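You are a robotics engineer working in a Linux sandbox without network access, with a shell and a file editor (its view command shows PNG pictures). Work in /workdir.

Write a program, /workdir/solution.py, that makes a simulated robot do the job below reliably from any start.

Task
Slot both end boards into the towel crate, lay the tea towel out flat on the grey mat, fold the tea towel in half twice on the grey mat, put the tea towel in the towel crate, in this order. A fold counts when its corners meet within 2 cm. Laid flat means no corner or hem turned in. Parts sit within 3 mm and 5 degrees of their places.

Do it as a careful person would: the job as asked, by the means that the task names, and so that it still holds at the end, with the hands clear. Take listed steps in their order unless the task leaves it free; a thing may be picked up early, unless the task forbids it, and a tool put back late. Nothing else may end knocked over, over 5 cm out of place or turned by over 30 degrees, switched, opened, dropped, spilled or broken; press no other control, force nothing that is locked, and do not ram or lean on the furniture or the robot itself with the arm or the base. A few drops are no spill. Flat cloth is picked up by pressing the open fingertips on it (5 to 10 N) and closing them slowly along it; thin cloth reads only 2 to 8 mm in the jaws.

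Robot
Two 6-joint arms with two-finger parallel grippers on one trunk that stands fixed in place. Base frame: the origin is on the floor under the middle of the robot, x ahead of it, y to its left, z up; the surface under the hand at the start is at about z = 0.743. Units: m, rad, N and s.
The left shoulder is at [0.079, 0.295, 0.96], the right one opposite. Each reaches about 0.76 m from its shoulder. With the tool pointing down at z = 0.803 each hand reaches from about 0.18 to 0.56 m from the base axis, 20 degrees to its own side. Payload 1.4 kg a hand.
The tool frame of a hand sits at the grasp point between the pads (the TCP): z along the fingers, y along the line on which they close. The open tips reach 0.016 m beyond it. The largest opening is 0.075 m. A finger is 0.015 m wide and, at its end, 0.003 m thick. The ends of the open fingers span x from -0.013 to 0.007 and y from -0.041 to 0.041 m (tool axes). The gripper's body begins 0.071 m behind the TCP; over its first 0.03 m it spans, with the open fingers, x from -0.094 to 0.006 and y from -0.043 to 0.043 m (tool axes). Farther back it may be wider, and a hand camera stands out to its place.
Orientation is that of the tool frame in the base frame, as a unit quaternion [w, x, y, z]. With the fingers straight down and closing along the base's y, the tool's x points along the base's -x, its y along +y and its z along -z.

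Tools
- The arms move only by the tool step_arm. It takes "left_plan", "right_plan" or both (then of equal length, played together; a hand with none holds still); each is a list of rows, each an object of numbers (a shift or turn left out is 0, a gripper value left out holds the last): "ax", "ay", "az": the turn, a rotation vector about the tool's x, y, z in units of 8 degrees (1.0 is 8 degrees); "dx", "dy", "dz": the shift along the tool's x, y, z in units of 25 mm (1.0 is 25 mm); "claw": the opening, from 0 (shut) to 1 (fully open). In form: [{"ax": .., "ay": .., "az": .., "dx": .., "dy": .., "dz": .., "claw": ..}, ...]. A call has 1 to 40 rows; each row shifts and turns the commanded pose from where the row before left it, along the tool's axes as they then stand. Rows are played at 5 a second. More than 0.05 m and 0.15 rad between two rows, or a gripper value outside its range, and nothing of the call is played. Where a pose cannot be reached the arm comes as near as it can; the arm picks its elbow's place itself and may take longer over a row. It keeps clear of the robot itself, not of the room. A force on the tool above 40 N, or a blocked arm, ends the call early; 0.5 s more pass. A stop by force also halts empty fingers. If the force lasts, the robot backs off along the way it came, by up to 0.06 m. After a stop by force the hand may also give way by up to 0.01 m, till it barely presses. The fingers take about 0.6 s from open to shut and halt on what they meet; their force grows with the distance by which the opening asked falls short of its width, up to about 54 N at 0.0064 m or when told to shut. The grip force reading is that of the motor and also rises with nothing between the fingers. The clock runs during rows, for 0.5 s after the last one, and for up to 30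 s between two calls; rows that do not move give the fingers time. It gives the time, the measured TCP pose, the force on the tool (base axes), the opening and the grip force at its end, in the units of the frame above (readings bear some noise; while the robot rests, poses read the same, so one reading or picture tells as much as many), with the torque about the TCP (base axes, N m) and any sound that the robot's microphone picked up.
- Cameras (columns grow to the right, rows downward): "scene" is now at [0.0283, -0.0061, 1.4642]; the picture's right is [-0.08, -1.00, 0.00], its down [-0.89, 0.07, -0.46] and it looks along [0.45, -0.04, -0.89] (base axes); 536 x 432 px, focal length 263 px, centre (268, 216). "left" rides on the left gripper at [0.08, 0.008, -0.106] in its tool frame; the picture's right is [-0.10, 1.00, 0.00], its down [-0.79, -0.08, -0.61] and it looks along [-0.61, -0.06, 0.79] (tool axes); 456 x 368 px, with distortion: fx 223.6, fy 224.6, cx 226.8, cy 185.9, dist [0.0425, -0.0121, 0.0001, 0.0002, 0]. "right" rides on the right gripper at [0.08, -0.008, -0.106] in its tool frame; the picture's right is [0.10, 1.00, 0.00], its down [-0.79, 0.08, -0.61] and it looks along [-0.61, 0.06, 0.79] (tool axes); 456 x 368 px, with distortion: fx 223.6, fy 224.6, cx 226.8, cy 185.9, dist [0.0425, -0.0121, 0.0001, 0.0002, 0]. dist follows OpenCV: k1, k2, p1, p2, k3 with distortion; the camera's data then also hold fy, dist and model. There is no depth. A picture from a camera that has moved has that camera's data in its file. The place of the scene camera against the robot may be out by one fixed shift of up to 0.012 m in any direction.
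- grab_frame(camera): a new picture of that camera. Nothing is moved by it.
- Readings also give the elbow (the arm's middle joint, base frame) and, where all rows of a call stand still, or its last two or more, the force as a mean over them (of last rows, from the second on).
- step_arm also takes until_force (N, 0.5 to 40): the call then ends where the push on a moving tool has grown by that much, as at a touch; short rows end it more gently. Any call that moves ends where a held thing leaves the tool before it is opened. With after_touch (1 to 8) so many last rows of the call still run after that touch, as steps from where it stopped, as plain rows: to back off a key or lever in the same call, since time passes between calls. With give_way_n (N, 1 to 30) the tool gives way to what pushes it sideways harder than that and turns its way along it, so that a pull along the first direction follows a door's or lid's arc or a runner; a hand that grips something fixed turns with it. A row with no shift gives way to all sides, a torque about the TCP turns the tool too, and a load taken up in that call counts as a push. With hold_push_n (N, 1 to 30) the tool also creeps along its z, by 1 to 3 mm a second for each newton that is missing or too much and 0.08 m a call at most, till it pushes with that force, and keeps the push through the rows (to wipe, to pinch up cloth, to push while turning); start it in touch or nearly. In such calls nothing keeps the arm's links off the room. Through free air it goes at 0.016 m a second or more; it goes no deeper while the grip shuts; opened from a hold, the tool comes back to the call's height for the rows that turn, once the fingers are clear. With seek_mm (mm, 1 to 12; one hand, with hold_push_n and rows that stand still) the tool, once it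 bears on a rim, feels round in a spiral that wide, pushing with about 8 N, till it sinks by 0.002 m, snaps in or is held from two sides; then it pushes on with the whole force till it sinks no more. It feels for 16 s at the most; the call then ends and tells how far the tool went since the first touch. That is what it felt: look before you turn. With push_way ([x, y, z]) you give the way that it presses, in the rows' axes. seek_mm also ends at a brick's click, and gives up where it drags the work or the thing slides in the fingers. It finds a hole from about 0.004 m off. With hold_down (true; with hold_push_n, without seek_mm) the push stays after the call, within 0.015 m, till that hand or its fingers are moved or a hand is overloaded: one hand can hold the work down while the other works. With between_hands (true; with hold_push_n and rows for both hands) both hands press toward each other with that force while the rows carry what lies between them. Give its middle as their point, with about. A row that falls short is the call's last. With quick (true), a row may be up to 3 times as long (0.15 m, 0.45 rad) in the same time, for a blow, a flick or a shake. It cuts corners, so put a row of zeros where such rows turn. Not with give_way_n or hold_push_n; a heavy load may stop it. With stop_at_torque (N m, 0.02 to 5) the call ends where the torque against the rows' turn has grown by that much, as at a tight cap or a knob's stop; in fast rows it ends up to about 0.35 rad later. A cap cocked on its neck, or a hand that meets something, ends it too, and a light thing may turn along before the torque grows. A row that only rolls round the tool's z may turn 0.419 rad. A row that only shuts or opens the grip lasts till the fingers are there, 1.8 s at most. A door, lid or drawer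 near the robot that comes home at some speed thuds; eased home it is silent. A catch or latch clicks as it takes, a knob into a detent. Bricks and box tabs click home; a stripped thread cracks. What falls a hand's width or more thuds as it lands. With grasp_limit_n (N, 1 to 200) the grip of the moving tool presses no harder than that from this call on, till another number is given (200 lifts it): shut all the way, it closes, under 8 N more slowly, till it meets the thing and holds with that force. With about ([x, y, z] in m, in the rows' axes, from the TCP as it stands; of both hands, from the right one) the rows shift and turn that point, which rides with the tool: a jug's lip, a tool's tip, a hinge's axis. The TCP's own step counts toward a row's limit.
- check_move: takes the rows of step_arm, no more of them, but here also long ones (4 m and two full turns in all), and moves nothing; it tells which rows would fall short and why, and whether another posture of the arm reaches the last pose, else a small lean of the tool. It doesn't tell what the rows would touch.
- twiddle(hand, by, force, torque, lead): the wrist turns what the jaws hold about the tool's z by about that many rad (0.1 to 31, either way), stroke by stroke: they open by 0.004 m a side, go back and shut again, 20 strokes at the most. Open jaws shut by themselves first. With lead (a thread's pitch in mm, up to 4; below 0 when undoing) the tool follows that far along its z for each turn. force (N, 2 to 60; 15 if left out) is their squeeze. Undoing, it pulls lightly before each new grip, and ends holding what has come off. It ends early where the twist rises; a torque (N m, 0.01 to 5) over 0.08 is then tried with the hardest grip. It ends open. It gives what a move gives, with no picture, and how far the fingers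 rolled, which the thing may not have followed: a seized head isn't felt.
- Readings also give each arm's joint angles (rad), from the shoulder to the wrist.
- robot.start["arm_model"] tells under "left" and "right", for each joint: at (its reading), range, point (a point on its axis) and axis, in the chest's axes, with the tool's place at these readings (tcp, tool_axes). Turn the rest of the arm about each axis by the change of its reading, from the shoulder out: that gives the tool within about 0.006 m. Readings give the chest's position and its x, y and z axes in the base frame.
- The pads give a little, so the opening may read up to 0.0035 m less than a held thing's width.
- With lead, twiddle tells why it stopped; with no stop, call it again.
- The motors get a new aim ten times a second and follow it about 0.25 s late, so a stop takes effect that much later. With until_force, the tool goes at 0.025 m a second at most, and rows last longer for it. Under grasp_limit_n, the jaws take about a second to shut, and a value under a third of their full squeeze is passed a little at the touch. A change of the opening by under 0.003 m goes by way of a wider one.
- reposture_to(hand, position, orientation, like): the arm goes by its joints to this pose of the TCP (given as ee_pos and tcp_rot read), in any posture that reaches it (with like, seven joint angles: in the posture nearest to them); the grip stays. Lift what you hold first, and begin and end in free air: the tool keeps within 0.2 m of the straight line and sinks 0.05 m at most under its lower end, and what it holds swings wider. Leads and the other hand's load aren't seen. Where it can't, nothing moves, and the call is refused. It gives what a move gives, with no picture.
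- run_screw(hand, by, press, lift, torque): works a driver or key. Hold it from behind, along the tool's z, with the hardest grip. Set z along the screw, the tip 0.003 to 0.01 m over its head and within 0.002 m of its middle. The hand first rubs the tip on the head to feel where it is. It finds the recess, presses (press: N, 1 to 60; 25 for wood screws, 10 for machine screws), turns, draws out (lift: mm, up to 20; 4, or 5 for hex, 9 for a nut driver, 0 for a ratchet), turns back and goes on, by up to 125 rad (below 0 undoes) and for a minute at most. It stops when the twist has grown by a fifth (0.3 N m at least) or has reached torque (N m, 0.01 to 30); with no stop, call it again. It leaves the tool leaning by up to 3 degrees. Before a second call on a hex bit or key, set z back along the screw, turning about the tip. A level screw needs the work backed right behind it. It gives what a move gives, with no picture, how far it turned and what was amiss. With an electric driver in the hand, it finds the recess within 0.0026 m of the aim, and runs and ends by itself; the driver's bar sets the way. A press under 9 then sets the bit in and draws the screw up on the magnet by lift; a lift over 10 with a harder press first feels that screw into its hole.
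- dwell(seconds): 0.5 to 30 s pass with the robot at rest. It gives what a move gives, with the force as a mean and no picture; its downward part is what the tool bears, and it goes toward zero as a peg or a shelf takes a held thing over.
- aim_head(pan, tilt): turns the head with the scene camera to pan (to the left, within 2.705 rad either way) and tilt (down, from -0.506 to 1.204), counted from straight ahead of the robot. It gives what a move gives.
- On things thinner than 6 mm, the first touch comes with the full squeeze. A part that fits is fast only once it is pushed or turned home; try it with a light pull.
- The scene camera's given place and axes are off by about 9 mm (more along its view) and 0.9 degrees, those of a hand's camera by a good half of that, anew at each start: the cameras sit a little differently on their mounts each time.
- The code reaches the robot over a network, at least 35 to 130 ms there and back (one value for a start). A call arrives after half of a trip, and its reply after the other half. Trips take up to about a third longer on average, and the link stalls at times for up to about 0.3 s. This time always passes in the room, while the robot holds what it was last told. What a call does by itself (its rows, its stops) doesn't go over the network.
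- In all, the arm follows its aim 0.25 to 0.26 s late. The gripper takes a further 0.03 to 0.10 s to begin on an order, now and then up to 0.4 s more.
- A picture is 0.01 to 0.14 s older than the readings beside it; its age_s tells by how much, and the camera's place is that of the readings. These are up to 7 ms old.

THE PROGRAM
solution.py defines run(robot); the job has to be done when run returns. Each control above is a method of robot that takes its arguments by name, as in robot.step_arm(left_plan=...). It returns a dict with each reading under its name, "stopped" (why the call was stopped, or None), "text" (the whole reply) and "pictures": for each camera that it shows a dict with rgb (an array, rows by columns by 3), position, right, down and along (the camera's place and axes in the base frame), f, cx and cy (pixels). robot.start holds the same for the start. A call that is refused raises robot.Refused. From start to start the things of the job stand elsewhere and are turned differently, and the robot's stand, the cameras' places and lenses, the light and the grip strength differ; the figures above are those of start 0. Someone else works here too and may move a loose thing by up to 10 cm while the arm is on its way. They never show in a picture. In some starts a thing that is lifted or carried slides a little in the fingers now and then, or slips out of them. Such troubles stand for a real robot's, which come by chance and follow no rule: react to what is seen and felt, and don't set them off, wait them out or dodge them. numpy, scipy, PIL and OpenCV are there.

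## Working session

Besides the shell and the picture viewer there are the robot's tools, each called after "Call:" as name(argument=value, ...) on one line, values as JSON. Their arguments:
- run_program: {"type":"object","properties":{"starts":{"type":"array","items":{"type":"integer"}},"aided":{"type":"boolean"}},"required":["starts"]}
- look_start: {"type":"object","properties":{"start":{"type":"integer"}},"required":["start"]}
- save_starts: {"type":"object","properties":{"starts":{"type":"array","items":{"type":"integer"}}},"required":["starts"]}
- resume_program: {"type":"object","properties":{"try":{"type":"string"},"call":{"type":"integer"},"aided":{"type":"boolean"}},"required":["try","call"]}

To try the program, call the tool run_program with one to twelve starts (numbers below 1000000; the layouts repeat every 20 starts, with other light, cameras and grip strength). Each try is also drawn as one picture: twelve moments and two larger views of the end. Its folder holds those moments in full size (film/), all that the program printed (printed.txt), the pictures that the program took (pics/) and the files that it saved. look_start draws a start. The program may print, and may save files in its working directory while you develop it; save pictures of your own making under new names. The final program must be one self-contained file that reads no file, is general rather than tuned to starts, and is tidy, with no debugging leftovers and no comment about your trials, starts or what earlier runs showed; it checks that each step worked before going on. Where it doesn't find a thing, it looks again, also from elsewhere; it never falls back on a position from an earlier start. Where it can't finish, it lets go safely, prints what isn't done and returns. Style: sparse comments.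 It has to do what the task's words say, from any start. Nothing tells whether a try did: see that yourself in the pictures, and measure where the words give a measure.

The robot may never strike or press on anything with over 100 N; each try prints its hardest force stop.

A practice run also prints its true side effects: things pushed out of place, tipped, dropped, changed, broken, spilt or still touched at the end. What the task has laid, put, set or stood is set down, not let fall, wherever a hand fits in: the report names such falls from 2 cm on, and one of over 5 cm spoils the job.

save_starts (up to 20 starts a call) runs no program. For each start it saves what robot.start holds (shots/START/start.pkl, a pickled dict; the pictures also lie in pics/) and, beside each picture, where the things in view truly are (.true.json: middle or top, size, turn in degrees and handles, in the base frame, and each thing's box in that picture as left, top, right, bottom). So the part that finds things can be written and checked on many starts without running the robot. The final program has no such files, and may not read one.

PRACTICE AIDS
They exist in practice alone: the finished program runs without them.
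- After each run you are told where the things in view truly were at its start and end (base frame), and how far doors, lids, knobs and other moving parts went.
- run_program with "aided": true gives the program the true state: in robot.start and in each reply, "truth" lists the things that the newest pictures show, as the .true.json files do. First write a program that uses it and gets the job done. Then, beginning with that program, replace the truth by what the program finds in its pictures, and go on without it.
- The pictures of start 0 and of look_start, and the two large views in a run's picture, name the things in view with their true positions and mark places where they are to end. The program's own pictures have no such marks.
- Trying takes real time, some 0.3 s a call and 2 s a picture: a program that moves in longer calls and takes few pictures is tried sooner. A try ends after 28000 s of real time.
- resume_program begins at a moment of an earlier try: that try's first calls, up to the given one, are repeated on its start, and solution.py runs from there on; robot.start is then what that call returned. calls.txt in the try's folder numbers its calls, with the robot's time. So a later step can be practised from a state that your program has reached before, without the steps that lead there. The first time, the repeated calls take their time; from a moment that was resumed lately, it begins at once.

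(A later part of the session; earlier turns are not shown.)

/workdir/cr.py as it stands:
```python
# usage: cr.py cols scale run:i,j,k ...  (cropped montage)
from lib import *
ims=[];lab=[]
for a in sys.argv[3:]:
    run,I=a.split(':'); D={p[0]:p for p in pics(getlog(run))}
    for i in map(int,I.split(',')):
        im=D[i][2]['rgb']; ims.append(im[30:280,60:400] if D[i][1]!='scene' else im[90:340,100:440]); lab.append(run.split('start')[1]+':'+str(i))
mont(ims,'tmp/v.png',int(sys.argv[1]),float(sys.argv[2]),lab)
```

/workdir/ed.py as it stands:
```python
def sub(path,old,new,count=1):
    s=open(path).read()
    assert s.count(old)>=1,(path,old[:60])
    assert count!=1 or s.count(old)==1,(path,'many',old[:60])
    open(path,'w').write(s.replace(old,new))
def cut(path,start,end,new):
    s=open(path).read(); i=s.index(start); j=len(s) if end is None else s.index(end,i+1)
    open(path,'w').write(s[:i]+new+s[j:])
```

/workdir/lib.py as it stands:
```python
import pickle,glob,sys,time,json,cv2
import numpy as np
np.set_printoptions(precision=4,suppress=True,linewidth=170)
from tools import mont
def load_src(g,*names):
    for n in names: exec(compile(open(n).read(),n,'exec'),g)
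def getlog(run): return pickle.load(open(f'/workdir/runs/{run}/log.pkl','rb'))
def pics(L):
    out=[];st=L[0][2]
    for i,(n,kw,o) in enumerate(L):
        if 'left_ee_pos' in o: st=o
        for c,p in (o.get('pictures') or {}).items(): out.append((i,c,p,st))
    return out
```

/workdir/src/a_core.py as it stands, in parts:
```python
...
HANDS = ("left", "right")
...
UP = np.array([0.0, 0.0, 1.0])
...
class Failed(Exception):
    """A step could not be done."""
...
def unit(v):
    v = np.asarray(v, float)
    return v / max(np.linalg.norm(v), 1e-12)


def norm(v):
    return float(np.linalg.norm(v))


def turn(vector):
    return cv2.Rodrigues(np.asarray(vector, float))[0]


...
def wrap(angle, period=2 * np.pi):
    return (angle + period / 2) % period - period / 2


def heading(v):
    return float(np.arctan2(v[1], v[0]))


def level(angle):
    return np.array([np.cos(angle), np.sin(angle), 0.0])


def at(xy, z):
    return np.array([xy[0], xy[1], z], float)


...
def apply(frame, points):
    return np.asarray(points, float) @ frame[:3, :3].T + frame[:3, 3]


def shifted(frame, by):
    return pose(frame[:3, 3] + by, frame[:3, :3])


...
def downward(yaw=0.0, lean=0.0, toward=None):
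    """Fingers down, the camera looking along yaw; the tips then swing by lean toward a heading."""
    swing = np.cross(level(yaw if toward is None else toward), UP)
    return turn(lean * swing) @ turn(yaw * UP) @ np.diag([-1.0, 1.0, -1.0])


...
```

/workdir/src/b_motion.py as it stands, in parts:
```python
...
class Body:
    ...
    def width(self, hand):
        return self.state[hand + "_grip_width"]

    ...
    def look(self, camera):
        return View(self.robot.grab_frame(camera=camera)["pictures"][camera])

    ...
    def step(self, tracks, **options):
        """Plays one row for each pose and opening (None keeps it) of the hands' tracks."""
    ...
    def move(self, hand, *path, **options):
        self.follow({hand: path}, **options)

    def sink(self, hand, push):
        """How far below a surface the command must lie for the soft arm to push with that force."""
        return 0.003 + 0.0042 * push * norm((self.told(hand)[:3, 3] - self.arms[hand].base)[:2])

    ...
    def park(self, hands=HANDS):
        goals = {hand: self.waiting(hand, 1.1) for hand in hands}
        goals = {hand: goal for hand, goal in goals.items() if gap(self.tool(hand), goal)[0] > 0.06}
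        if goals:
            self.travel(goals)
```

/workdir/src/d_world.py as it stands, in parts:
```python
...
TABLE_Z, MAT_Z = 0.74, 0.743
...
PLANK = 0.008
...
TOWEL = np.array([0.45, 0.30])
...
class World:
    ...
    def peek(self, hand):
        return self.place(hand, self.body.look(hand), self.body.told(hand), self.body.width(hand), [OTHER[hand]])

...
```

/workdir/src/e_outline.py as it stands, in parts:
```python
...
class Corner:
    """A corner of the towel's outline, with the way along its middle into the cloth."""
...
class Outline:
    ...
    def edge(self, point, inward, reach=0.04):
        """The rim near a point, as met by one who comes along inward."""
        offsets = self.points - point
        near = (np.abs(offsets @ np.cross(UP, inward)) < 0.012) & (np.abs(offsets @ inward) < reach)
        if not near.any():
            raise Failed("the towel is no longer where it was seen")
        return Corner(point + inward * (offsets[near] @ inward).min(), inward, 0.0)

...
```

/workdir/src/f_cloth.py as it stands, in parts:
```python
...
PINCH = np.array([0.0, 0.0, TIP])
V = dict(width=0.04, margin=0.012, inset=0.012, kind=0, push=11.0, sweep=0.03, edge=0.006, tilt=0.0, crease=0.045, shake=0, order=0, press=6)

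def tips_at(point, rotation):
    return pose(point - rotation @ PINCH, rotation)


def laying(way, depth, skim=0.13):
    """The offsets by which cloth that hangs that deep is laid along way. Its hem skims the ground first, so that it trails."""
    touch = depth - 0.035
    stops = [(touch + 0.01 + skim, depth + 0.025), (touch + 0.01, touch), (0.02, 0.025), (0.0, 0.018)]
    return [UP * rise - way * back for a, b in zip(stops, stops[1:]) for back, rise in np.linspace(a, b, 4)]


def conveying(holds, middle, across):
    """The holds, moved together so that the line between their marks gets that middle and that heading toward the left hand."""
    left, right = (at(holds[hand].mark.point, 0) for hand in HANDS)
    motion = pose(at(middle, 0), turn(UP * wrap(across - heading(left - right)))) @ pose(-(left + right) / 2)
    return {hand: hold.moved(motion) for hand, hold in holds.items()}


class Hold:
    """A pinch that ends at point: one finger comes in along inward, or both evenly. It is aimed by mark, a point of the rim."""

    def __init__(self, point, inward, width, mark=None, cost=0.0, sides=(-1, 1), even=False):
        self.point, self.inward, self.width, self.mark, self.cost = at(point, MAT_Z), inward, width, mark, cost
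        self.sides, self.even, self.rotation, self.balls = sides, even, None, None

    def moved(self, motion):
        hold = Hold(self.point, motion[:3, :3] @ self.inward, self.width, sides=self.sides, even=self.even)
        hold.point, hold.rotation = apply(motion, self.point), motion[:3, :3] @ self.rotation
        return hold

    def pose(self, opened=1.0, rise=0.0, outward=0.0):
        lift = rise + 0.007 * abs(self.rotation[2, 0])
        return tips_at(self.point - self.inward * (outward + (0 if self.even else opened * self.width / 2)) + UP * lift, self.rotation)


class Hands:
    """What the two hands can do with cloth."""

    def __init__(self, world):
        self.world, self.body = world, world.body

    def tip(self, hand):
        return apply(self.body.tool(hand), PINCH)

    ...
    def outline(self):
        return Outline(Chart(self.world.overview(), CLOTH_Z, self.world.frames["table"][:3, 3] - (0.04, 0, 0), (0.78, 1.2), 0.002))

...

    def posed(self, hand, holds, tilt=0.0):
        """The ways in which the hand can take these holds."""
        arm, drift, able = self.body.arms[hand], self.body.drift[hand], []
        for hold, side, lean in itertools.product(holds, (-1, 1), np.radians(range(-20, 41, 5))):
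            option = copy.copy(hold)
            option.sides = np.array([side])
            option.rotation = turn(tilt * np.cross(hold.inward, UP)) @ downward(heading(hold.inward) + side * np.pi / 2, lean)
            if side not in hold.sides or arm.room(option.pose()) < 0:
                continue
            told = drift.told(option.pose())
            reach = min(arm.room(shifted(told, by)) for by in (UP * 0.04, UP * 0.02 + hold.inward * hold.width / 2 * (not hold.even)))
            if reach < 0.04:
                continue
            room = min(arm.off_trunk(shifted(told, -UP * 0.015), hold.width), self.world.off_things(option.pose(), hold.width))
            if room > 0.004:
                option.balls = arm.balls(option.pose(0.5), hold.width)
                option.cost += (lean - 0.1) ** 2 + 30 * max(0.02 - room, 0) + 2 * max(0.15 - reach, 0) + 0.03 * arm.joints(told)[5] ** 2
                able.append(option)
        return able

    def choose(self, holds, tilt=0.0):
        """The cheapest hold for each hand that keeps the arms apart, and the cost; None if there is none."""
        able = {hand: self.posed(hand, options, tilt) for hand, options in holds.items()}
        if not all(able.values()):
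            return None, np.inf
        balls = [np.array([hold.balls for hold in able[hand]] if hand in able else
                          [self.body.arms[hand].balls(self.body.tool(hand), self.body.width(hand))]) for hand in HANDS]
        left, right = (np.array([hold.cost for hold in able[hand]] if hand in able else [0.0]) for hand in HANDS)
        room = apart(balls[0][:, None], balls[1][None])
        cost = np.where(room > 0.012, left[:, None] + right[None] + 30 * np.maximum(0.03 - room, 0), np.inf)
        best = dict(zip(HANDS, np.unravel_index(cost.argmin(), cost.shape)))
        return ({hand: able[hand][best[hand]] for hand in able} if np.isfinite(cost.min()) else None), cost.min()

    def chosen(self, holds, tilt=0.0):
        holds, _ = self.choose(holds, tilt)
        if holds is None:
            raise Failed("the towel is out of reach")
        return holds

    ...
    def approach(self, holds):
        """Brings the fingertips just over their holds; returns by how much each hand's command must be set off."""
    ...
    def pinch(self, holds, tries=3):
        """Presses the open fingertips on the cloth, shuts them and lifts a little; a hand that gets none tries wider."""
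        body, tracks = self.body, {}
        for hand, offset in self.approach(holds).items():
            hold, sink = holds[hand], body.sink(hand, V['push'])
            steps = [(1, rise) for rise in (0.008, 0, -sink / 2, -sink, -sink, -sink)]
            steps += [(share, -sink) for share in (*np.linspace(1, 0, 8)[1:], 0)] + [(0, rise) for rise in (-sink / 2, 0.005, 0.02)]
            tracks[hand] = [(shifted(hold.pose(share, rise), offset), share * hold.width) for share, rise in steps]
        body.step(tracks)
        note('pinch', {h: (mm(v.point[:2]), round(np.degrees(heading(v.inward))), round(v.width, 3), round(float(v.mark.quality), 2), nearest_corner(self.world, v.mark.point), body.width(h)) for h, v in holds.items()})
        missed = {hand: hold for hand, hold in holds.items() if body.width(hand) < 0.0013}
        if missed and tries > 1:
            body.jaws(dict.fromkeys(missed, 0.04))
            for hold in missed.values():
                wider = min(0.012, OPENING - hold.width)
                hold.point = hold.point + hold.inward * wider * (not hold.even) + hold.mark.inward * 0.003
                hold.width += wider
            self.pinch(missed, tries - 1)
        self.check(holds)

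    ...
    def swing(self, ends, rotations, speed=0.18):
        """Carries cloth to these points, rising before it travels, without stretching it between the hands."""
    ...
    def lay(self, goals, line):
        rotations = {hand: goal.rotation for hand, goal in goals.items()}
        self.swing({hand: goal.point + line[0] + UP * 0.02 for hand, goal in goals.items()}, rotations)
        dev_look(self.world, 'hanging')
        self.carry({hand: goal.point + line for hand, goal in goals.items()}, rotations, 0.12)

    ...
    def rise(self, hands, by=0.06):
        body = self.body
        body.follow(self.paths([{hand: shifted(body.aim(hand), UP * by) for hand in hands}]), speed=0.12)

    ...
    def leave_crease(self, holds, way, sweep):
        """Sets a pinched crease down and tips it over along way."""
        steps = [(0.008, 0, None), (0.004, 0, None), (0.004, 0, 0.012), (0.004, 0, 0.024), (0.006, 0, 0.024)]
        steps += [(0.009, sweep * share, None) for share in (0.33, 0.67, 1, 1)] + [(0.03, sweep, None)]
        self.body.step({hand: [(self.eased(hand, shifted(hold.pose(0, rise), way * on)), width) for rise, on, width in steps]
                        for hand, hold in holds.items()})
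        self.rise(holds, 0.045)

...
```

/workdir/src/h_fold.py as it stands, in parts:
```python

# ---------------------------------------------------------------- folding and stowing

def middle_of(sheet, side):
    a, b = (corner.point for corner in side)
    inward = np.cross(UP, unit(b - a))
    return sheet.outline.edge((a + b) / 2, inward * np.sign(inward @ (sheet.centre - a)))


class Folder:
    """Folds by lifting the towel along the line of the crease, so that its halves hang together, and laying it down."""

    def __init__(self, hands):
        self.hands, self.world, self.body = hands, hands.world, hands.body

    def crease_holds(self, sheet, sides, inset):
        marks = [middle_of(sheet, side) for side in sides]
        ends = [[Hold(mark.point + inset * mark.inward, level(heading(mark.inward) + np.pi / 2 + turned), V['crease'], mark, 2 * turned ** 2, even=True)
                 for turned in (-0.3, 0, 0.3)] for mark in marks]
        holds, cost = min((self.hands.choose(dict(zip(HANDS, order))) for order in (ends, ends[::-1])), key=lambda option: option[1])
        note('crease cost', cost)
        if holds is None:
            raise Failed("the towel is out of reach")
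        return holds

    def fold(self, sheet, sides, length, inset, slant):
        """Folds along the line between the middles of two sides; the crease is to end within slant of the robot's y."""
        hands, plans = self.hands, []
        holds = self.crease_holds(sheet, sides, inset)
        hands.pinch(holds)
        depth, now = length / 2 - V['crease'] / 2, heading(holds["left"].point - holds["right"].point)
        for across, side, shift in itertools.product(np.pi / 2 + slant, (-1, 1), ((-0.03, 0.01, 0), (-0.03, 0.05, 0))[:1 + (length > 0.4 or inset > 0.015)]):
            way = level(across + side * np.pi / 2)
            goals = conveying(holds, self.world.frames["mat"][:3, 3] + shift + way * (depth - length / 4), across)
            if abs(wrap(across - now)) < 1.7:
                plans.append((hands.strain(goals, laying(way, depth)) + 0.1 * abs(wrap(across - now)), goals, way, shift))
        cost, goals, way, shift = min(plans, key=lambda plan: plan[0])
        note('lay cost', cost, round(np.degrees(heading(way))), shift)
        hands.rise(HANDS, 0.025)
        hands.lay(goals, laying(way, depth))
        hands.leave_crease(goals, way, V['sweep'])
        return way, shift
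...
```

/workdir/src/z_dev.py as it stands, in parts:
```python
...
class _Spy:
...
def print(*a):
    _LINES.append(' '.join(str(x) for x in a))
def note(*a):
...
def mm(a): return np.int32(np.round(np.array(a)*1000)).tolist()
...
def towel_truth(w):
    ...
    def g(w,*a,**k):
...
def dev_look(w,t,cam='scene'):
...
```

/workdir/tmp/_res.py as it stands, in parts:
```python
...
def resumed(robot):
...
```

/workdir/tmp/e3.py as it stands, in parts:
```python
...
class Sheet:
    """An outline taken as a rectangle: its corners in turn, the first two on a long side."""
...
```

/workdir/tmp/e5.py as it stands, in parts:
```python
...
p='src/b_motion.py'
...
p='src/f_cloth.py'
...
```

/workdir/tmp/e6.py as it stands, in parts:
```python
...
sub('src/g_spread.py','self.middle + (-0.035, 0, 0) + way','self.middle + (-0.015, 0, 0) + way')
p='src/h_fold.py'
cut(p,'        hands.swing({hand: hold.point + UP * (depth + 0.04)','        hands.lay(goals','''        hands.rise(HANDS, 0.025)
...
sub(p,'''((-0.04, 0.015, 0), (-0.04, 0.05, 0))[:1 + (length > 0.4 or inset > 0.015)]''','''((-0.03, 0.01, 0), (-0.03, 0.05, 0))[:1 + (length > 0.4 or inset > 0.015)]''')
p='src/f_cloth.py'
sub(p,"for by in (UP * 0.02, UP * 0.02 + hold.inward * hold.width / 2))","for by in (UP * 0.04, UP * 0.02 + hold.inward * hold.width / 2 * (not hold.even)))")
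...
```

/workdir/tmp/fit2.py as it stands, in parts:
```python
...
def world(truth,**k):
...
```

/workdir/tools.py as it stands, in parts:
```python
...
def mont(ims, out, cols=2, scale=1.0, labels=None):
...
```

Call:
resume_program(try="018_start6", call=237, aided=true)

```text
start 6: the program ran to its end; ended at 582 s after 63 calls; force stops 0; side effects: none; picture: runs/020_start6/film.png
truly, at the start (base frame, m): end board middle [0.275, 0.32, 0.778], turned -83.0 degrees; end board middle [0.324, 0.327, 0.778], turned -83.0 degrees; tea towel middle [0.498, 0.309, 0.759], its own corners [[0.451, 0.386, 0.741], [0.403, 0.274, 0.741], [0.595, 0.3, 0.741], [0.554, 0.376, 0.741]], 24% lying open; grey mat top [0.445, -0.07, 0.743], turned -90.0 degrees; towel crate top [0.405, -0.465, 0.748], turned -90.0 degrees; board rest middle [0.3, 0.324, 0.75], turned -83.0 degrees
truly, at the end (base frame, m): end board middle [0.24, -0.464, 0.781], turned 90.0 degrees; end board middle [0.57, -0.466, 0.781], turned 90.0 degrees; tea towel middle [0.425, -0.076, 0.746], its own corners [[0.61, 0.023, 0.744], [0.599, 0.065, 0.75], [0.372, -0.288, 0.746], [0.369, -0.288, 0.747]], 49% lying open; grey mat top [0.445, -0.07, 0.743], turned -90.0 degrees; towel crate top [0.405, -0.465, 0.748], turned -90.0 degrees; towel crate middle [0.405, -0.465, 0.77], turned -90.0 degrees; board rest middle [0.299, 0.323, 0.75], turned -82.0 degrees
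! 8 right 0.028 0.012 0.1 12 0.002
! 18 right 0.028 0.012 0.1 5 0.0022
! 28 right 0.028 0.012 0 5 0.0021
! 38 right 0.016 0.012 0 5 0.0001
! 48 right 0.016 0.012 0.1 5 0.001
! 58 left 0.016 0.012 0 12 0.0
wall 150 cpu 3
```

```bash
cd /workdir && ./py cr.py 4 1 019_start1:8,28,38,48,58,68 020_start6:8,18,28,38,48,58
```

```text
(no output)
```

View /workdir/tmp/v.png

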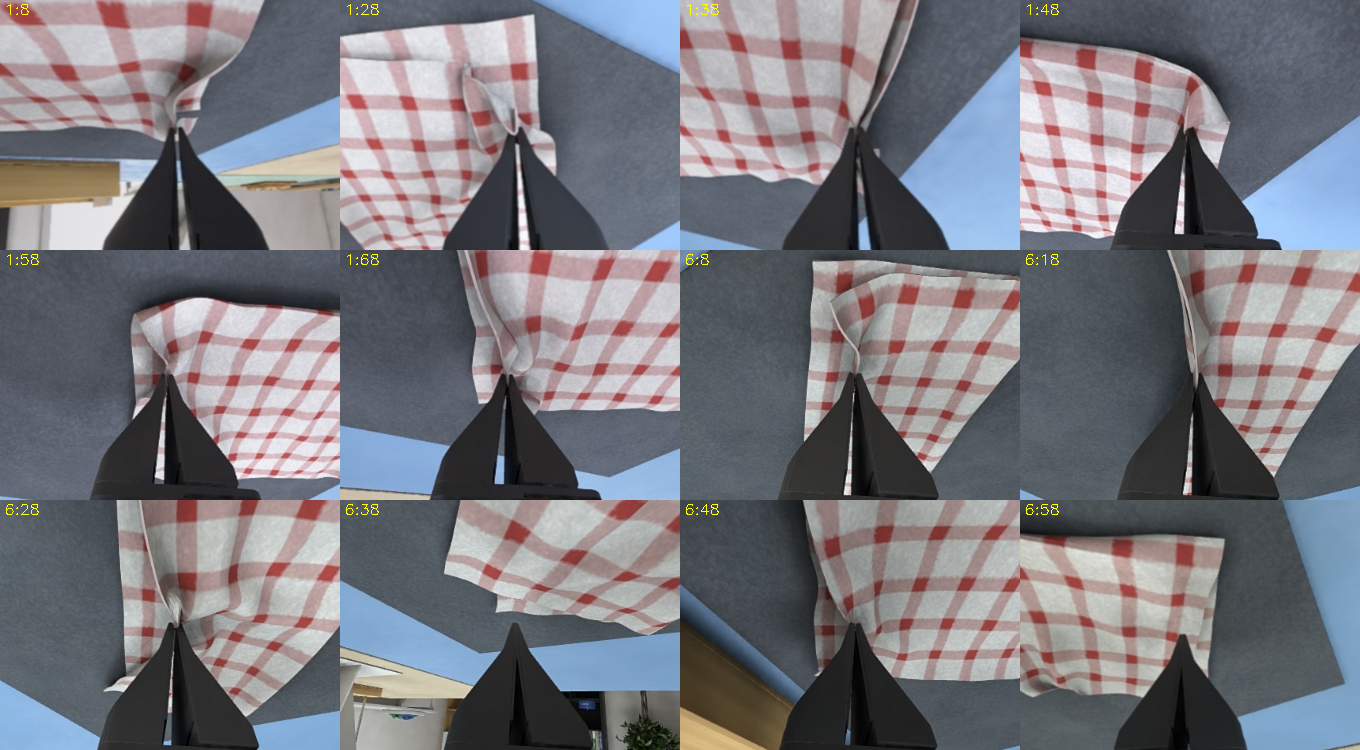

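```bash
cd /workdir && cat > tmp/x8.py <<'EOF'

def run(robot):
    import os
    b,w=resumed(robot); H=Hands(w); rng=np.random.default_rng(list(os.urandom(4))); pick=lambda *a:float(rng.choice(a))
    sh=Sheet(H.outline()); T=towel_truth(w)[0]
    d=lambda c:np.linalg.norm((T-c.point)[:,:2],axis=1).min()
    sides=sorted(sh.sides,key=lambda s:d(s[0])+d(s[1]))[:1]
    VARS=[(.035,.012,.1,3),(.035,.012,.1,8),(.035,.012,.2,5),(.035,.012,0,3)]; rng.shuffle(VARS); VARS=VARS*2
    for k,(a,c) in enumerate(sides):
        n=int(norm(a.point-c.point)/.095)
        for s in (np.arange(n)+.5)/n:
            depth,out,tilt,push=VARS.pop()
            inward=middle_of(sh,(a,c)).inward; mark=Corner(a.point+s*(c.point-a.point),inward,0.)
            try:
                holds,cost=H.choose({'right':[Hold(mark.point+inward*depth,inward,depth+out,mark)]},tilt)
                if not holds: continue
                (h,hold),=holds.items()
                off=H.approach(holds)[h]; sink=b.sink(h,push); P=lambda q,r:(shifted(hold.pose(q,r),off),q*hold.width); N=[]
                b.step({h:[P(1,r) for r in (.008,0,-sink/2,-sink,-sink)]}); b.look(h); N.append(SPY.n); Z=[H.tip(h)[2]]; 
                for q in (.7,.45,.2):
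                    b.step({h:[P(q+.12,-sink),P(q,-sink)]}); b.look(h); N.append(SPY.n); Z.append(H.tip(h)[2])
                b.step({h:[P(0,-sink),P(0,-sink),P(0,0),P(0,.02)]})
                b.move(h,shifted(hold.pose(0,.035),inward*.01),speed=.05); b.look(h); N.append(SPY.n); print('!',','.join(map(str,N)),depth,out,tilt,push,'lean',round(np.degrees(hold.rotation[2,0])),mm(Z),b.width(h))
                b.move(h,hold.pose(0,.002),speed=.05); b.step({h:[(hold.pose(q,0.002),q*hold.width) for q in(.3,.6,1,1)]}); H.rise([h])
            except Failed as e: note('failed',e)
EOF
./mkres tmp/x8.py 018_start1:274 018_start6:237
cat > tipcr.py <<'EOF'
from lib import *
ims=[];lab=[]
for a in sys.argv[3:]:
    run,I=a.split(':'); D={p[0]:p for p in pics(getlog(run))}
    for i in map(int,I.split(',')):
        ims.append(D[i][2]['rgb'][85:205,140:320]); lab.append(str(i))
mont(ims,'tmp/v.png',int(sys.argv[1]),float(sys.argv[2]),lab)
EOF
```

```text
(no output)
```

Call:
resume_program(try="018_start6", call=237, aided=true)

```text
start 6: the program ran to its end; ended at 531 s after 70 calls; force stops 0; side effects: none; picture: runs/021_start6/film.png
truly, at the start (base frame, m): end board middle [0.275, 0.32, 0.778], turned -83.0 degrees; end board middle [0.324, 0.327, 0.778], turned -83.0 degrees; tea towel middle [0.498, 0.309, 0.759], its own corners [[0.451, 0.386, 0.741], [0.403, 0.274, 0.741], [0.595, 0.3, 0.741], [0.554, 0.376, 0.741]], 24% lying open; grey mat top [0.445, -0.07, 0.743], turned -90.0 degrees; towel crate top [0.405, -0.465, 0.748], turned -90.0 degrees; board rest middle [0.3, 0.324, 0.75], turned -83.0 degrees
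truly, at the end (base frame, m): end board middle [0.24, -0.464, 0.781], turned 90.0 degrees; end board middle [0.57, -0.466, 0.781], turned 90.0 degrees; tea towel middle [0.42, -0.077, 0.747], its own corners [[0.603, 0.015, 0.744], [0.598, 0.051, 0.748], [0.381, -0.283, 0.745], [0.385, -0.275, 0.746]], 48% lying open; grey mat top [0.445, -0.07, 0.743], turned -90.0 degrees; towel crate top [0.405, -0.465, 0.748], turned -90.0 degrees; board rest middle [0.299, 0.323, 0.75], turned -82.0 degrees
! 7,9,11,13,16 0.035 0.012 0.1 3 lean -5 [746, 745, 745, 745] 0.002
! 24,26,28,30,33 0.035 0.012 0.2 5 lean -5 [748, 747, 745, 745] 0.0021
! 41,43,45,47,50 0.035 0.012 0.1 8 lean -10 [746, 745, 745, 745] 0.0021
! 58,60,62,64,67 0.035 0.012 0 3 lean -33 [749, 749, 749, 749] 0.0
wall 127 cpu 2
```

```bash
cd /workdir && ./py tipcr.py 5 1.6 021_start6:7,9,11,13,16,24,26,28,30,33,41,43,45,47,50,58,60,62,64,67
```

```text
(no output)
```

View /workdir/tmp/v.png

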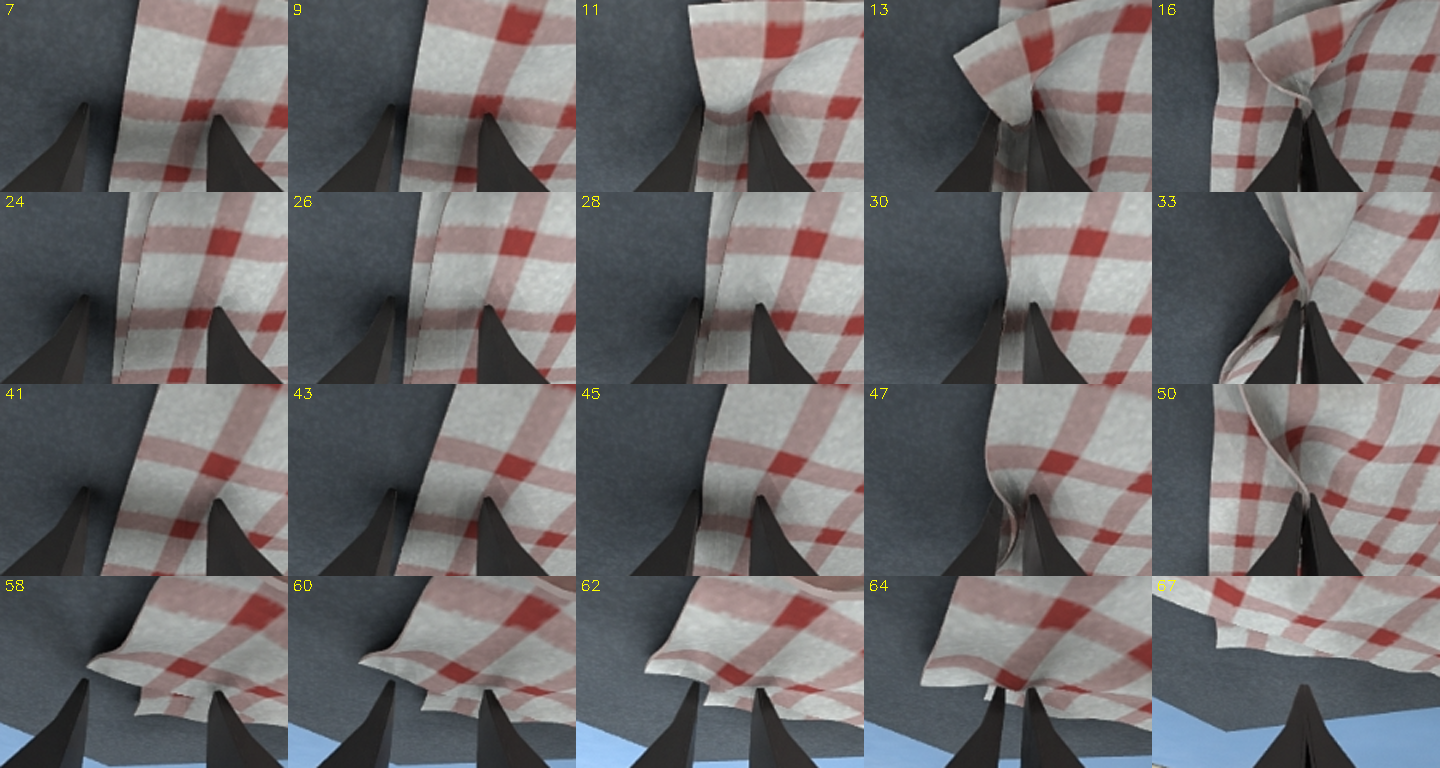

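```bash
cd /workdir && cat ed.py | head -20; python3 - <<'EOF'
from ed import *
sub('src/f_cloth.py',"lift = rise + 0.007 * abs(self.rotation[2, 0])","lift = rise + np.abs(self.rotation[2, :2]) @ (0.007, opened * self.width / 2)")
EOF
cat > tmp/x8.py <<'EOF'

def run(robot):
    import os
    b,w=resumed(robot); H=Hands(w); rng=np.random.default_rng(list(os.urandom(4))); pick=lambda *a:float(rng.choice(a))
    sh=Sheet(H.outline()); T=towel_truth(w)[0]
    d=lambda c:np.linalg.norm((T-c.point)[:,:2],axis=1).min()
    sides=sorted(sh.sides,key=lambda s:d(s[0])+d(s[1]))[:3]
    VARS=[(.045,.01,t,p) for t in (.2,.35,.6) for p in (3,7)]; rng.shuffle(VARS); VARS=VARS*3
    for k,(a,c) in enumerate(sides):
        n=int(norm(a.point-c.point)/.105)
        for s in (np.arange(n)+.5)/n:
            depth,out,tilt,push=VARS.pop()
            inward=middle_of(sh,(a,c)).inward; mark=Corner(a.point+s*(c.point-a.point),inward,0.)
            try:
                b.park()
                holds,cost=min((H.choose({h:[Hold(mark.point+inward*depth,inward,depth+out,mark)]},tilt) for h in HANDS),key=lambda o:o[1])
                if not holds: continue
                (h,hold),=holds.items()
                if abs(hold.rotation[2,0])>.4: continue
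                off=H.approach(holds)[h]; sink=b.sink(h,push); P=lambda q,r:(shifted(hold.pose(q,r),off),q*hold.width); N=[]
                b.step({h:[P(1,r) for r in (.008,0,-sink/2,-sink,-sink)]}); b.look(h); N.append(SPY.n)
                b.step({h:[P(q,-sink) for q in (.88,.76,.64,.52,.4,.3)]}); b.look(h); N.append(SPY.n)
                b.step({h:[P(.2,-sink),P(.1,-sink),P(0,-sink),P(0,-sink),P(0,0),P(0,.02)]})
                b.move(h,shifted(hold.pose(0,.035),inward*.01),speed=.05); b.look(h); N.append(SPY.n); print('!',','.join(map(str,N)),tilt,push,'lean',round(np.degrees(hold.rotation[2,0])),b.width(h))
                b.move(h,hold.pose(0,.002),speed=.05); b.step({h:[(hold.pose(q,0.002),q*hold.width) for q in(.3,.6,1,1)]}); H.rise([h])
            except Failed as e: note('failed',e)
EOF
./mkres tmp/x8.py 018_start1:274 018_start6:237
cat > tc.sh <<'EOF'
#!/bin/bash
# tc.sh cols scale run...
c=$1; s=$2; shift 2; A=""
for r in "$@"; do A="$A $r:$(grep -o '^! [0-9,]*' runs/$r/printed.txt | cut -c3- | paste -sd,)"; done
./py tipcr.py $c $s $A
EOF
chmod +x tc.sh
```

```text
def sub(path,old,new,count=1):
    s=open(path).read()
    assert s.count(old)>=1,(path,old[:60])
    assert count!=1 or s.count(old)==1,(path,'many',old[:60])
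    open(path,'w').write(s.replace(old,new))
def cut(path,start,end,new):
    s=open(path).read(); i=s.index(start); j=len(s) if end is None else s.index(end,i+1)
    open(path,'w').write(s[:i]+new+s[j:])
```

Call:
resume_program(try="018_start6", call=237, aided=true)

```text
start 6: the program ran to its end; ended at 539 s after 53 calls; force stops 1, the hardest at 45 N; side effects: none; picture: runs/022_start6/film.png
truly, at the start (base frame, m): end board middle [0.275, 0.32, 0.778], turned -83.0 degrees; end board middle [0.324, 0.327, 0.778], turned -83.0 degrees; tea towel middle [0.498, 0.309, 0.759], its own corners [[0.451, 0.386, 0.741], [0.403, 0.274, 0.741], [0.595, 0.3, 0.741], [0.554, 0.376, 0.741]], 24% lying open; grey mat top [0.445, -0.07, 0.743], turned -90.0 degrees; towel crate top [0.405, -0.465, 0.748], turned -90.0 degrees; board rest middle [0.3, 0.324, 0.75], turned -83.0 degrees
truly, at the end (base frame, m): end board middle [0.24, -0.464, 0.781], turned 90.0 degrees; end board middle [0.57, -0.466, 0.781], turned 90.0 degrees; tea towel middle [0.412, -0.072, 0.748], its own corners [[0.585, 0.06, 0.748], [0.584, 0.051, 0.747], [0.36, -0.282, 0.75], [0.353, -0.282, 0.749]], 45% lying open; grey mat top [0.445, -0.07, 0.743], turned -90.0 degrees; towel crate top [0.405, -0.465, 0.748], turned -90.0 degrees; towel crate middle [0.405, -0.465, 0.77], turned -90.0 degrees; board rest middle [0.299, 0.323, 0.75], turned -82.0 degrees
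! 7,9,12 0.2 7 lean -5 0.0022
! 21,23,26 0.35 7 lean -5 0.0017
! 45,47,50 0.2 3 lean -15 0.0018
wall 105 cpu 2
```

Call:
resume_program(try="018_start1", call=274, aided=true)

```text
start 1: the program ran to its end; ended at 641 s after 85 calls; force stops 0; side effects: none; picture: runs/023_start1/film.png
truly, at the start (base frame, m): end board middle [0.223, 0.329, 0.778], turned -82.0 degrees; end board middle [0.273, 0.336, 0.778], turned -82.0 degrees; tea towel middle [0.498, 0.309, 0.759], its own corners [[0.451, 0.386, 0.741], [0.403, 0.274, 0.741], [0.595, 0.3, 0.741], [0.554, 0.376, 0.741]], 24% lying open; grey mat top [0.445, -0.07, 0.743], turned -90.0 degrees; towel crate top [0.405, -0.465, 0.748], turned -90.0 degrees; board rest middle [0.248, 0.332, 0.75], turned -82.0 degrees
truly, at the end (base frame, m): end board middle [0.234, -0.469, 0.781], turned 90.0 degrees; tea towel middle [0.425, -0.022, 0.748], its own corners [[0.422, 0.145, 0.746], [0.563, -0.094, 0.746], [0.597, -0.093, 0.744], [0.431, 0.161, 0.744]], 48% lying open; grey mat top [0.445, -0.07, 0.743], turned -90.0 degrees; board rest middle [0.247, 0.332, 0.75], turned -82.0 degrees; towel crate middle [0.4, -0.47, 0.77], turned -91.0 degrees
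! 7,9,12 0.2 3 lean -19 0.0023
! 21,23,26 0.6 3 lean -16 0.0027
! 35,37,40 0.35 3 lean -5 0.002
! 49,51,54 0.2 7 lean -5 0.0019
! 63,65,68 0.35 7 lean -5 0.0017
! 77,79,82 0.6 7 lean -16 0.0017
wall 214 cpu 3
```

```bash
cd /workdir; ./tc.sh 6 1.4 022_start6 023_start1
```

```text
(no output)
```

View /workdir/tmp/v.png

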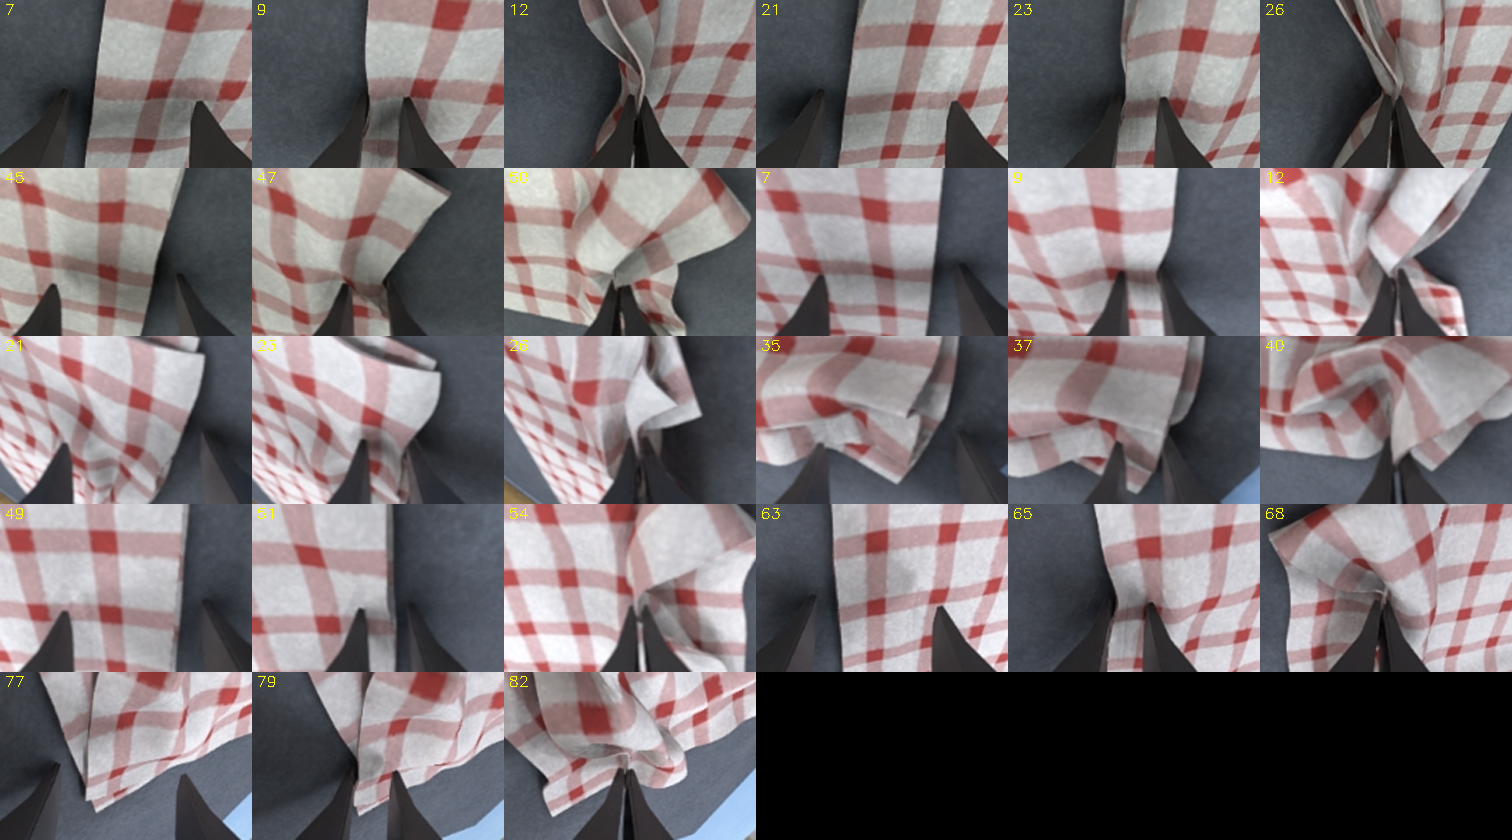

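```bash
cd /workdir && python3 - <<'EOF'
from ed import *
f='src/f_cloth.py'
cut(f,"class Hold:","class Hands:",'''class Hold:
    """A pinch that ends at point: one finger comes in along inward, or both evenly. It is aimed by mark, a point of the rim.

    With a tilt, the outer finger starts beside the cloth and scoops up all its layers."""

    def __init__(self, point, inward, width, mark=None, cost=0.0, even=False, tilt=0.0):
        self.point, self.inward, self.width, self.mark, self.cost = at(point, MAT_Z), inward, width, mark, cost
        self.even, self.tilt, self.sides, self.rotation, self.balls = even, tilt, (-1, 1), None, None

    def moved(self, motion):
        hold = copy.copy(self)
        hold.point, hold.inward, hold.rotation = apply(motion, self.point), motion[:3, :3] @ self.inward, motion[:3, :3] @ self.rotation
        hold.cost = 0.0
        return hold

    def pose(self, opened=1.0, rise=0.0, outward=0.0):
        lift = rise + np.abs(self.rotation[2, :2]) @ (0.007, opened * self.width / 2)
        return tips_at(self.point - self.inward * (outward + (0 if self.even else opened * self.width / 2)) + UP * lift, self.rotation)


''')
sub(f,"def posed(self, hand, holds, tilt=0.0):","def posed(self, hand, holds):")
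sub(f,"turn(tilt * np.cross(hold.inward, UP))","turn(hold.tilt * np.cross(hold.inward, UP))")
sub(f,"def choose(self, holds, tilt=0.0):","def choose(self, holds):")
sub(f,"self.posed(hand, options, tilt)","self.posed(hand, options)")
sub(f,"def chosen(self, holds, tilt=0.0):\n        holds, _ = self.choose(holds, tilt)","def chosen(self, holds):\n        holds, _ = self.choose(holds)")
sub(f,"body.sink(hand, V['push'])","body.sink(hand, V['light'] if holds[hand].tilt else V['push'])")
sub(f,"tilt=0.0, crease","tilt=0.28, light=2.0, scoop=0.042, lead=0.008, held=0.012, over=1, crease")
open('src/h_fold.py','w').write('''

# ---------------------------------------------------------------- folding and stowing

def middle_of(sheet, side, shift=np.zeros(3)):
    a, b = (corner.point for corner in side)
    inward = np.cross(UP, unit(b - a))
    return sheet.outline.edge((a + b) / 2 + shift, inward * np.sign(inward @ (sheet.centre - a)))


def pleats(mark):
    return [Hold(mark.point + 0.014 * mark.inward, level(heading(mark.inward) + np.pi / 2 + turned), V['crease'], mark, 2 * turned ** 2, even=True)
            for turned in (-0.3, 0, 0.3)]


def scoops(mark):
    return [Hold(mark.point + V['scoop'] * mark.inward, mark.inward, V['scoop'] + 0.01, mark, tilt=V['tilt'])]


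class Folder:
    """Folds by lifting the towel along the line of the crease, so that its halves hang together, and laying it down."""

    def __init__(self, hands):
        self.hands, self.world, self.body = hands, hands.world, hands.body

    def goals(self, holds, middle, across):
        goals = conveying(holds, middle, across)
        for goal in goals.values():
            goal.point -= goal.inward * (V['scoop'] - V['held']) * bool(goal.tilt)
        return goals

    def fold(self, sheet, doubled):
        """Folds across the long sides; returns the way from the middle of the folded towel to the new crease."""
        hands, plans, length = self.hands, [], TOWEL[int(doubled)]
        depth = length / 2 - (0 if doubled else V['crease'] / 2)
        slants = np.linspace(-1.4, 1.4, 9) if doubled else np.array([-0.8, -0.65, -0.5, 0.5, 0.65, 0.8])
        for order, side in itertools.product((1, -1), repeat=2):
            ends = dict(zip(HANDS, sheet.sides[::2][::order]))
            now = heading(middle_of(sheet, ends["left"]).point - middle_of(sheet, ends["right"]).point)
            behind = -V['lead'] * doubled * level(now + side * np.pi / 2)
            holds, cost = hands.choose({hand: (scoops if doubled else pleats)(middle_of(sheet, end, behind)) for hand, end in ends.items()})
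            for across, aside in itertools.product(np.pi / 2 + slants, (0.01, 0.05)):
                if holds and abs(wrap(across - now)) < 1.7:
                    way = level(across + side * np.pi / 2)
                    middle = self.world.frames["mat"][:3, 3] + (-0.03, aside, 0) + way * (depth - length / 4)
                    strain = hands.strain(self.goals(holds, middle, across), laying(way, depth))
                    plans.append((cost + strain + 0.1 * abs(wrap(across - now)), holds, middle, across, way))
        if not plans:
            raise Failed("the towel is out of reach")
        cost, holds, middle, across, way = min(plans, key=lambda plan: plan[0])
        note('lay cost', cost, round(np.degrees(heading(way))), mm(middle))
        hands.pinch(holds)
        goals = self.goals(holds, middle, across)
        note('leading x', {h: round(float(g.rotation[:, 0] @ way), 1) for h, g in goals.items()})
        hands.rise(HANDS, 0.025)
        self.body.look('left'), self.body.look('right')
        hands.lay(goals, laying(way, depth))
        hands.leave_crease(goals, way, 0 if doubled else V['sweep'])
        return way

    def stow(self, sheet, side):
        hands, crate = self.hands, self.world.frames["crate"]
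        holds = hands.chosen({"right": scoops(middle_of(sheet, side))})
        hands.pinch(holds)
        self.body.look('right')
        hold, depth = holds["right"], TOWEL[0] / 2 - V['held']
        way = -crate[:3, 0] * np.sign(crate[0, 0])
        goal = Hold((0, 0), -way, hold.width)
        goal.point, goal.rotation = at(crate[:3, 3] + way * 0.105, TABLE_Z + PLANK), downward(heading(way) + np.pi / 2)
        hands.swing({"right": hold.point + UP * (depth + 0.11) + hold.inward * depth / 3}, {"right": hold.rotation}, 0.12)
        dev_look(self.world, 'lifted')
        hands.swing({"right": at(crate[:3, 3], MAT_Z + depth + 0.11)}, {"right": goal.rotation}, 0.15)
        stops = [(0.32, depth + 0.09), (0.31, depth + 0.02), (0.24, depth), (0.13, 0.1), (0.02, 0.03), (0, 0.02)]
        line = [UP * rise - way * back for back, rise in stops] if V['over'] else laying(way, depth, 0.04)
        hands.lay({"right": goal}, line)
        hands.leave_crease({"right": goal}, way, 0)
''')
EOF
cat > tmp/x9.py <<'EOF'

def run(robot):
    import os
    b,w=resumed(robot); H=Hands(w); F=Folder(H); rng=np.random.default_rng(list(os.urandom(4))); pick=lambda *a:float(rng.choice(a))
    def sheet(t):
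        b.park(); sh=Sheet(H.outline()); c=towel_truth(w)[0]; print('!',SPY.n,t,'%.2f'%sh.share,mm(sh.lengths.T.ravel()),mm((c-c.mean(0))[:,:2]),'spread',mm(max(norm(p-q) for p in c for q in c))); return sh
    sh=sheet('start'); T=towel_truth(w)[0]
    way=F.fold(sh,True); w.peek('left'); w.peek('right')
    sh=sheet('FOLD2'); T=towel_truth(w)[0].mean(0)
    F.stow(sh,max(sh.sides[1::2],key=lambda s:norm(s[0].point+s[1].point-2*T))); w.peek('right'); sheet('STOWED')
EOF
./mkres tmp/x9.py 018_start1:274 018_start6:237
```

```text
(no output)
```

Call:
resume_program(try="018_start1", call=274, aided=true)

```text
start 1: the program ran to its end; ended at 538 s after 7 calls; force stops 1, the hardest at 40 N; side effects: none; picture: runs/024_start1/film.png
truly, at the start (base frame, m): end board middle [0.223, 0.329, 0.778], turned -82.0 degrees; end board middle [0.273, 0.336, 0.778], turned -82.0 degrees; tea towel middle [0.498, 0.309, 0.759], its own corners [[0.451, 0.386, 0.741], [0.403, 0.274, 0.741], [0.595, 0.3, 0.741], [0.554, 0.376, 0.741]], 24% lying open; grey mat top [0.445, -0.07, 0.743], turned -90.0 degrees; towel crate top [0.405, -0.465, 0.748], turned -90.0 degrees; board rest middle [0.248, 0.332, 0.75], turned -82.0 degrees
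truly, at the end (base frame, m): end board middle [0.234, -0.469, 0.781], turned 90.0 degrees; end board middle [0.564, -0.473, 0.781], turned -90.0 degrees; tea towel middle [0.433, -0.017, 0.745], its own corners [[0.451, 0.168, 0.744], [0.596, -0.111, 0.746], [0.596, -0.111, 0.744], [0.448, 0.17, 0.744]], 51% lying open; grey mat top [0.445, -0.07, 0.743], turned -90.0 degrees; towel crate middle [0.4, -0.47, 0.77], turned -91.0 degrees; board rest middle [0.247, 0.332, 0.75], turned -82.0 degrees
! 2 start 0.52 [310, 318, 215, 216] [[-72, 139], [74, -140], [74, -140], [-75, 141]] spread 318
CRASH last):
  File "solution.py", line 1924, in run
    try: _run(SPY)
         ~~~~^^^^^
  File "solution.py", line 1897, in run
    way=F.fold(sh,True); w.peek('left'); w.peek('right')
  File "solution.py", line 1858, in fold
    hands.pinch(holds)
    ~~~~~~~~~~~^^^^^^^
  File "solution.py", line 1500, in pinch
    body.step(tracks)
    ~~~~~~~~~^^^^^^^^
  File "solution.py", line 365, in step
    raise Halted(reason)
<run_path>.Halted: stopped in row 8 (right hand): the force on the tool passed its limit at 40 N (the readings are from after the stop); the commanded pose is now the measured one

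wall 21 cpu 3
```

```bash
cd /workdir; cat runs/024_start1/out.txt | cut -c1-250; cat > allp.sh <<'EOF'
#!/bin/bash
# allp.sh cols scale run [from [to]]
I=$(awk -v a=${4:-0} -v b=${5:-99999} 'BEGIN{}{print}' /dev/null; python3 -c "
import pickle
L=pickle.load(open('runs/$3/log.pkl','rb'))
print(','.join(str(i) for i,(n,k,o) in enumerate(L) if n=='grab_frame' and ${4:-0}<=i<=${5:-99999}))")
./py cr.py $1 $2 $3:$I
EOF
chmod +x allp.sh; ./allp.sh 4 1 024_start1
```

```text
! 2 start 0.52 [310, 318, 215, 216] [[-72, 139], [74, -140], [74, -140], [-75, 141]] spread 318
[2 526s] lay cost 0.3341 140 [360, 37, 740]
CRASH last):
  File "solution.py", line 1924, in run
    try: _run(SPY)
         ~~~~^^^^^
  File "solution.py", line 1897, in run
    way=F.fold(sh,True); w.peek('left'); w.peek('right')
  File "solution.py", line 1858, in fold
    hands.pinch(holds)
    ~~~~~~~~~~~^^^^^^^
  File "solution.py", line 1500, in pinch
    body.step(tracks)
    ~~~~~~~~~^^^^^^^^
  File "solution.py", line 365, in step
    raise Halted(reason)
<run_path>.Halted: stopped in row 8 (right hand): the force on the tool passed its limit at 40 N (the readings are from after the stop); the commanded pose is now the measured one
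```

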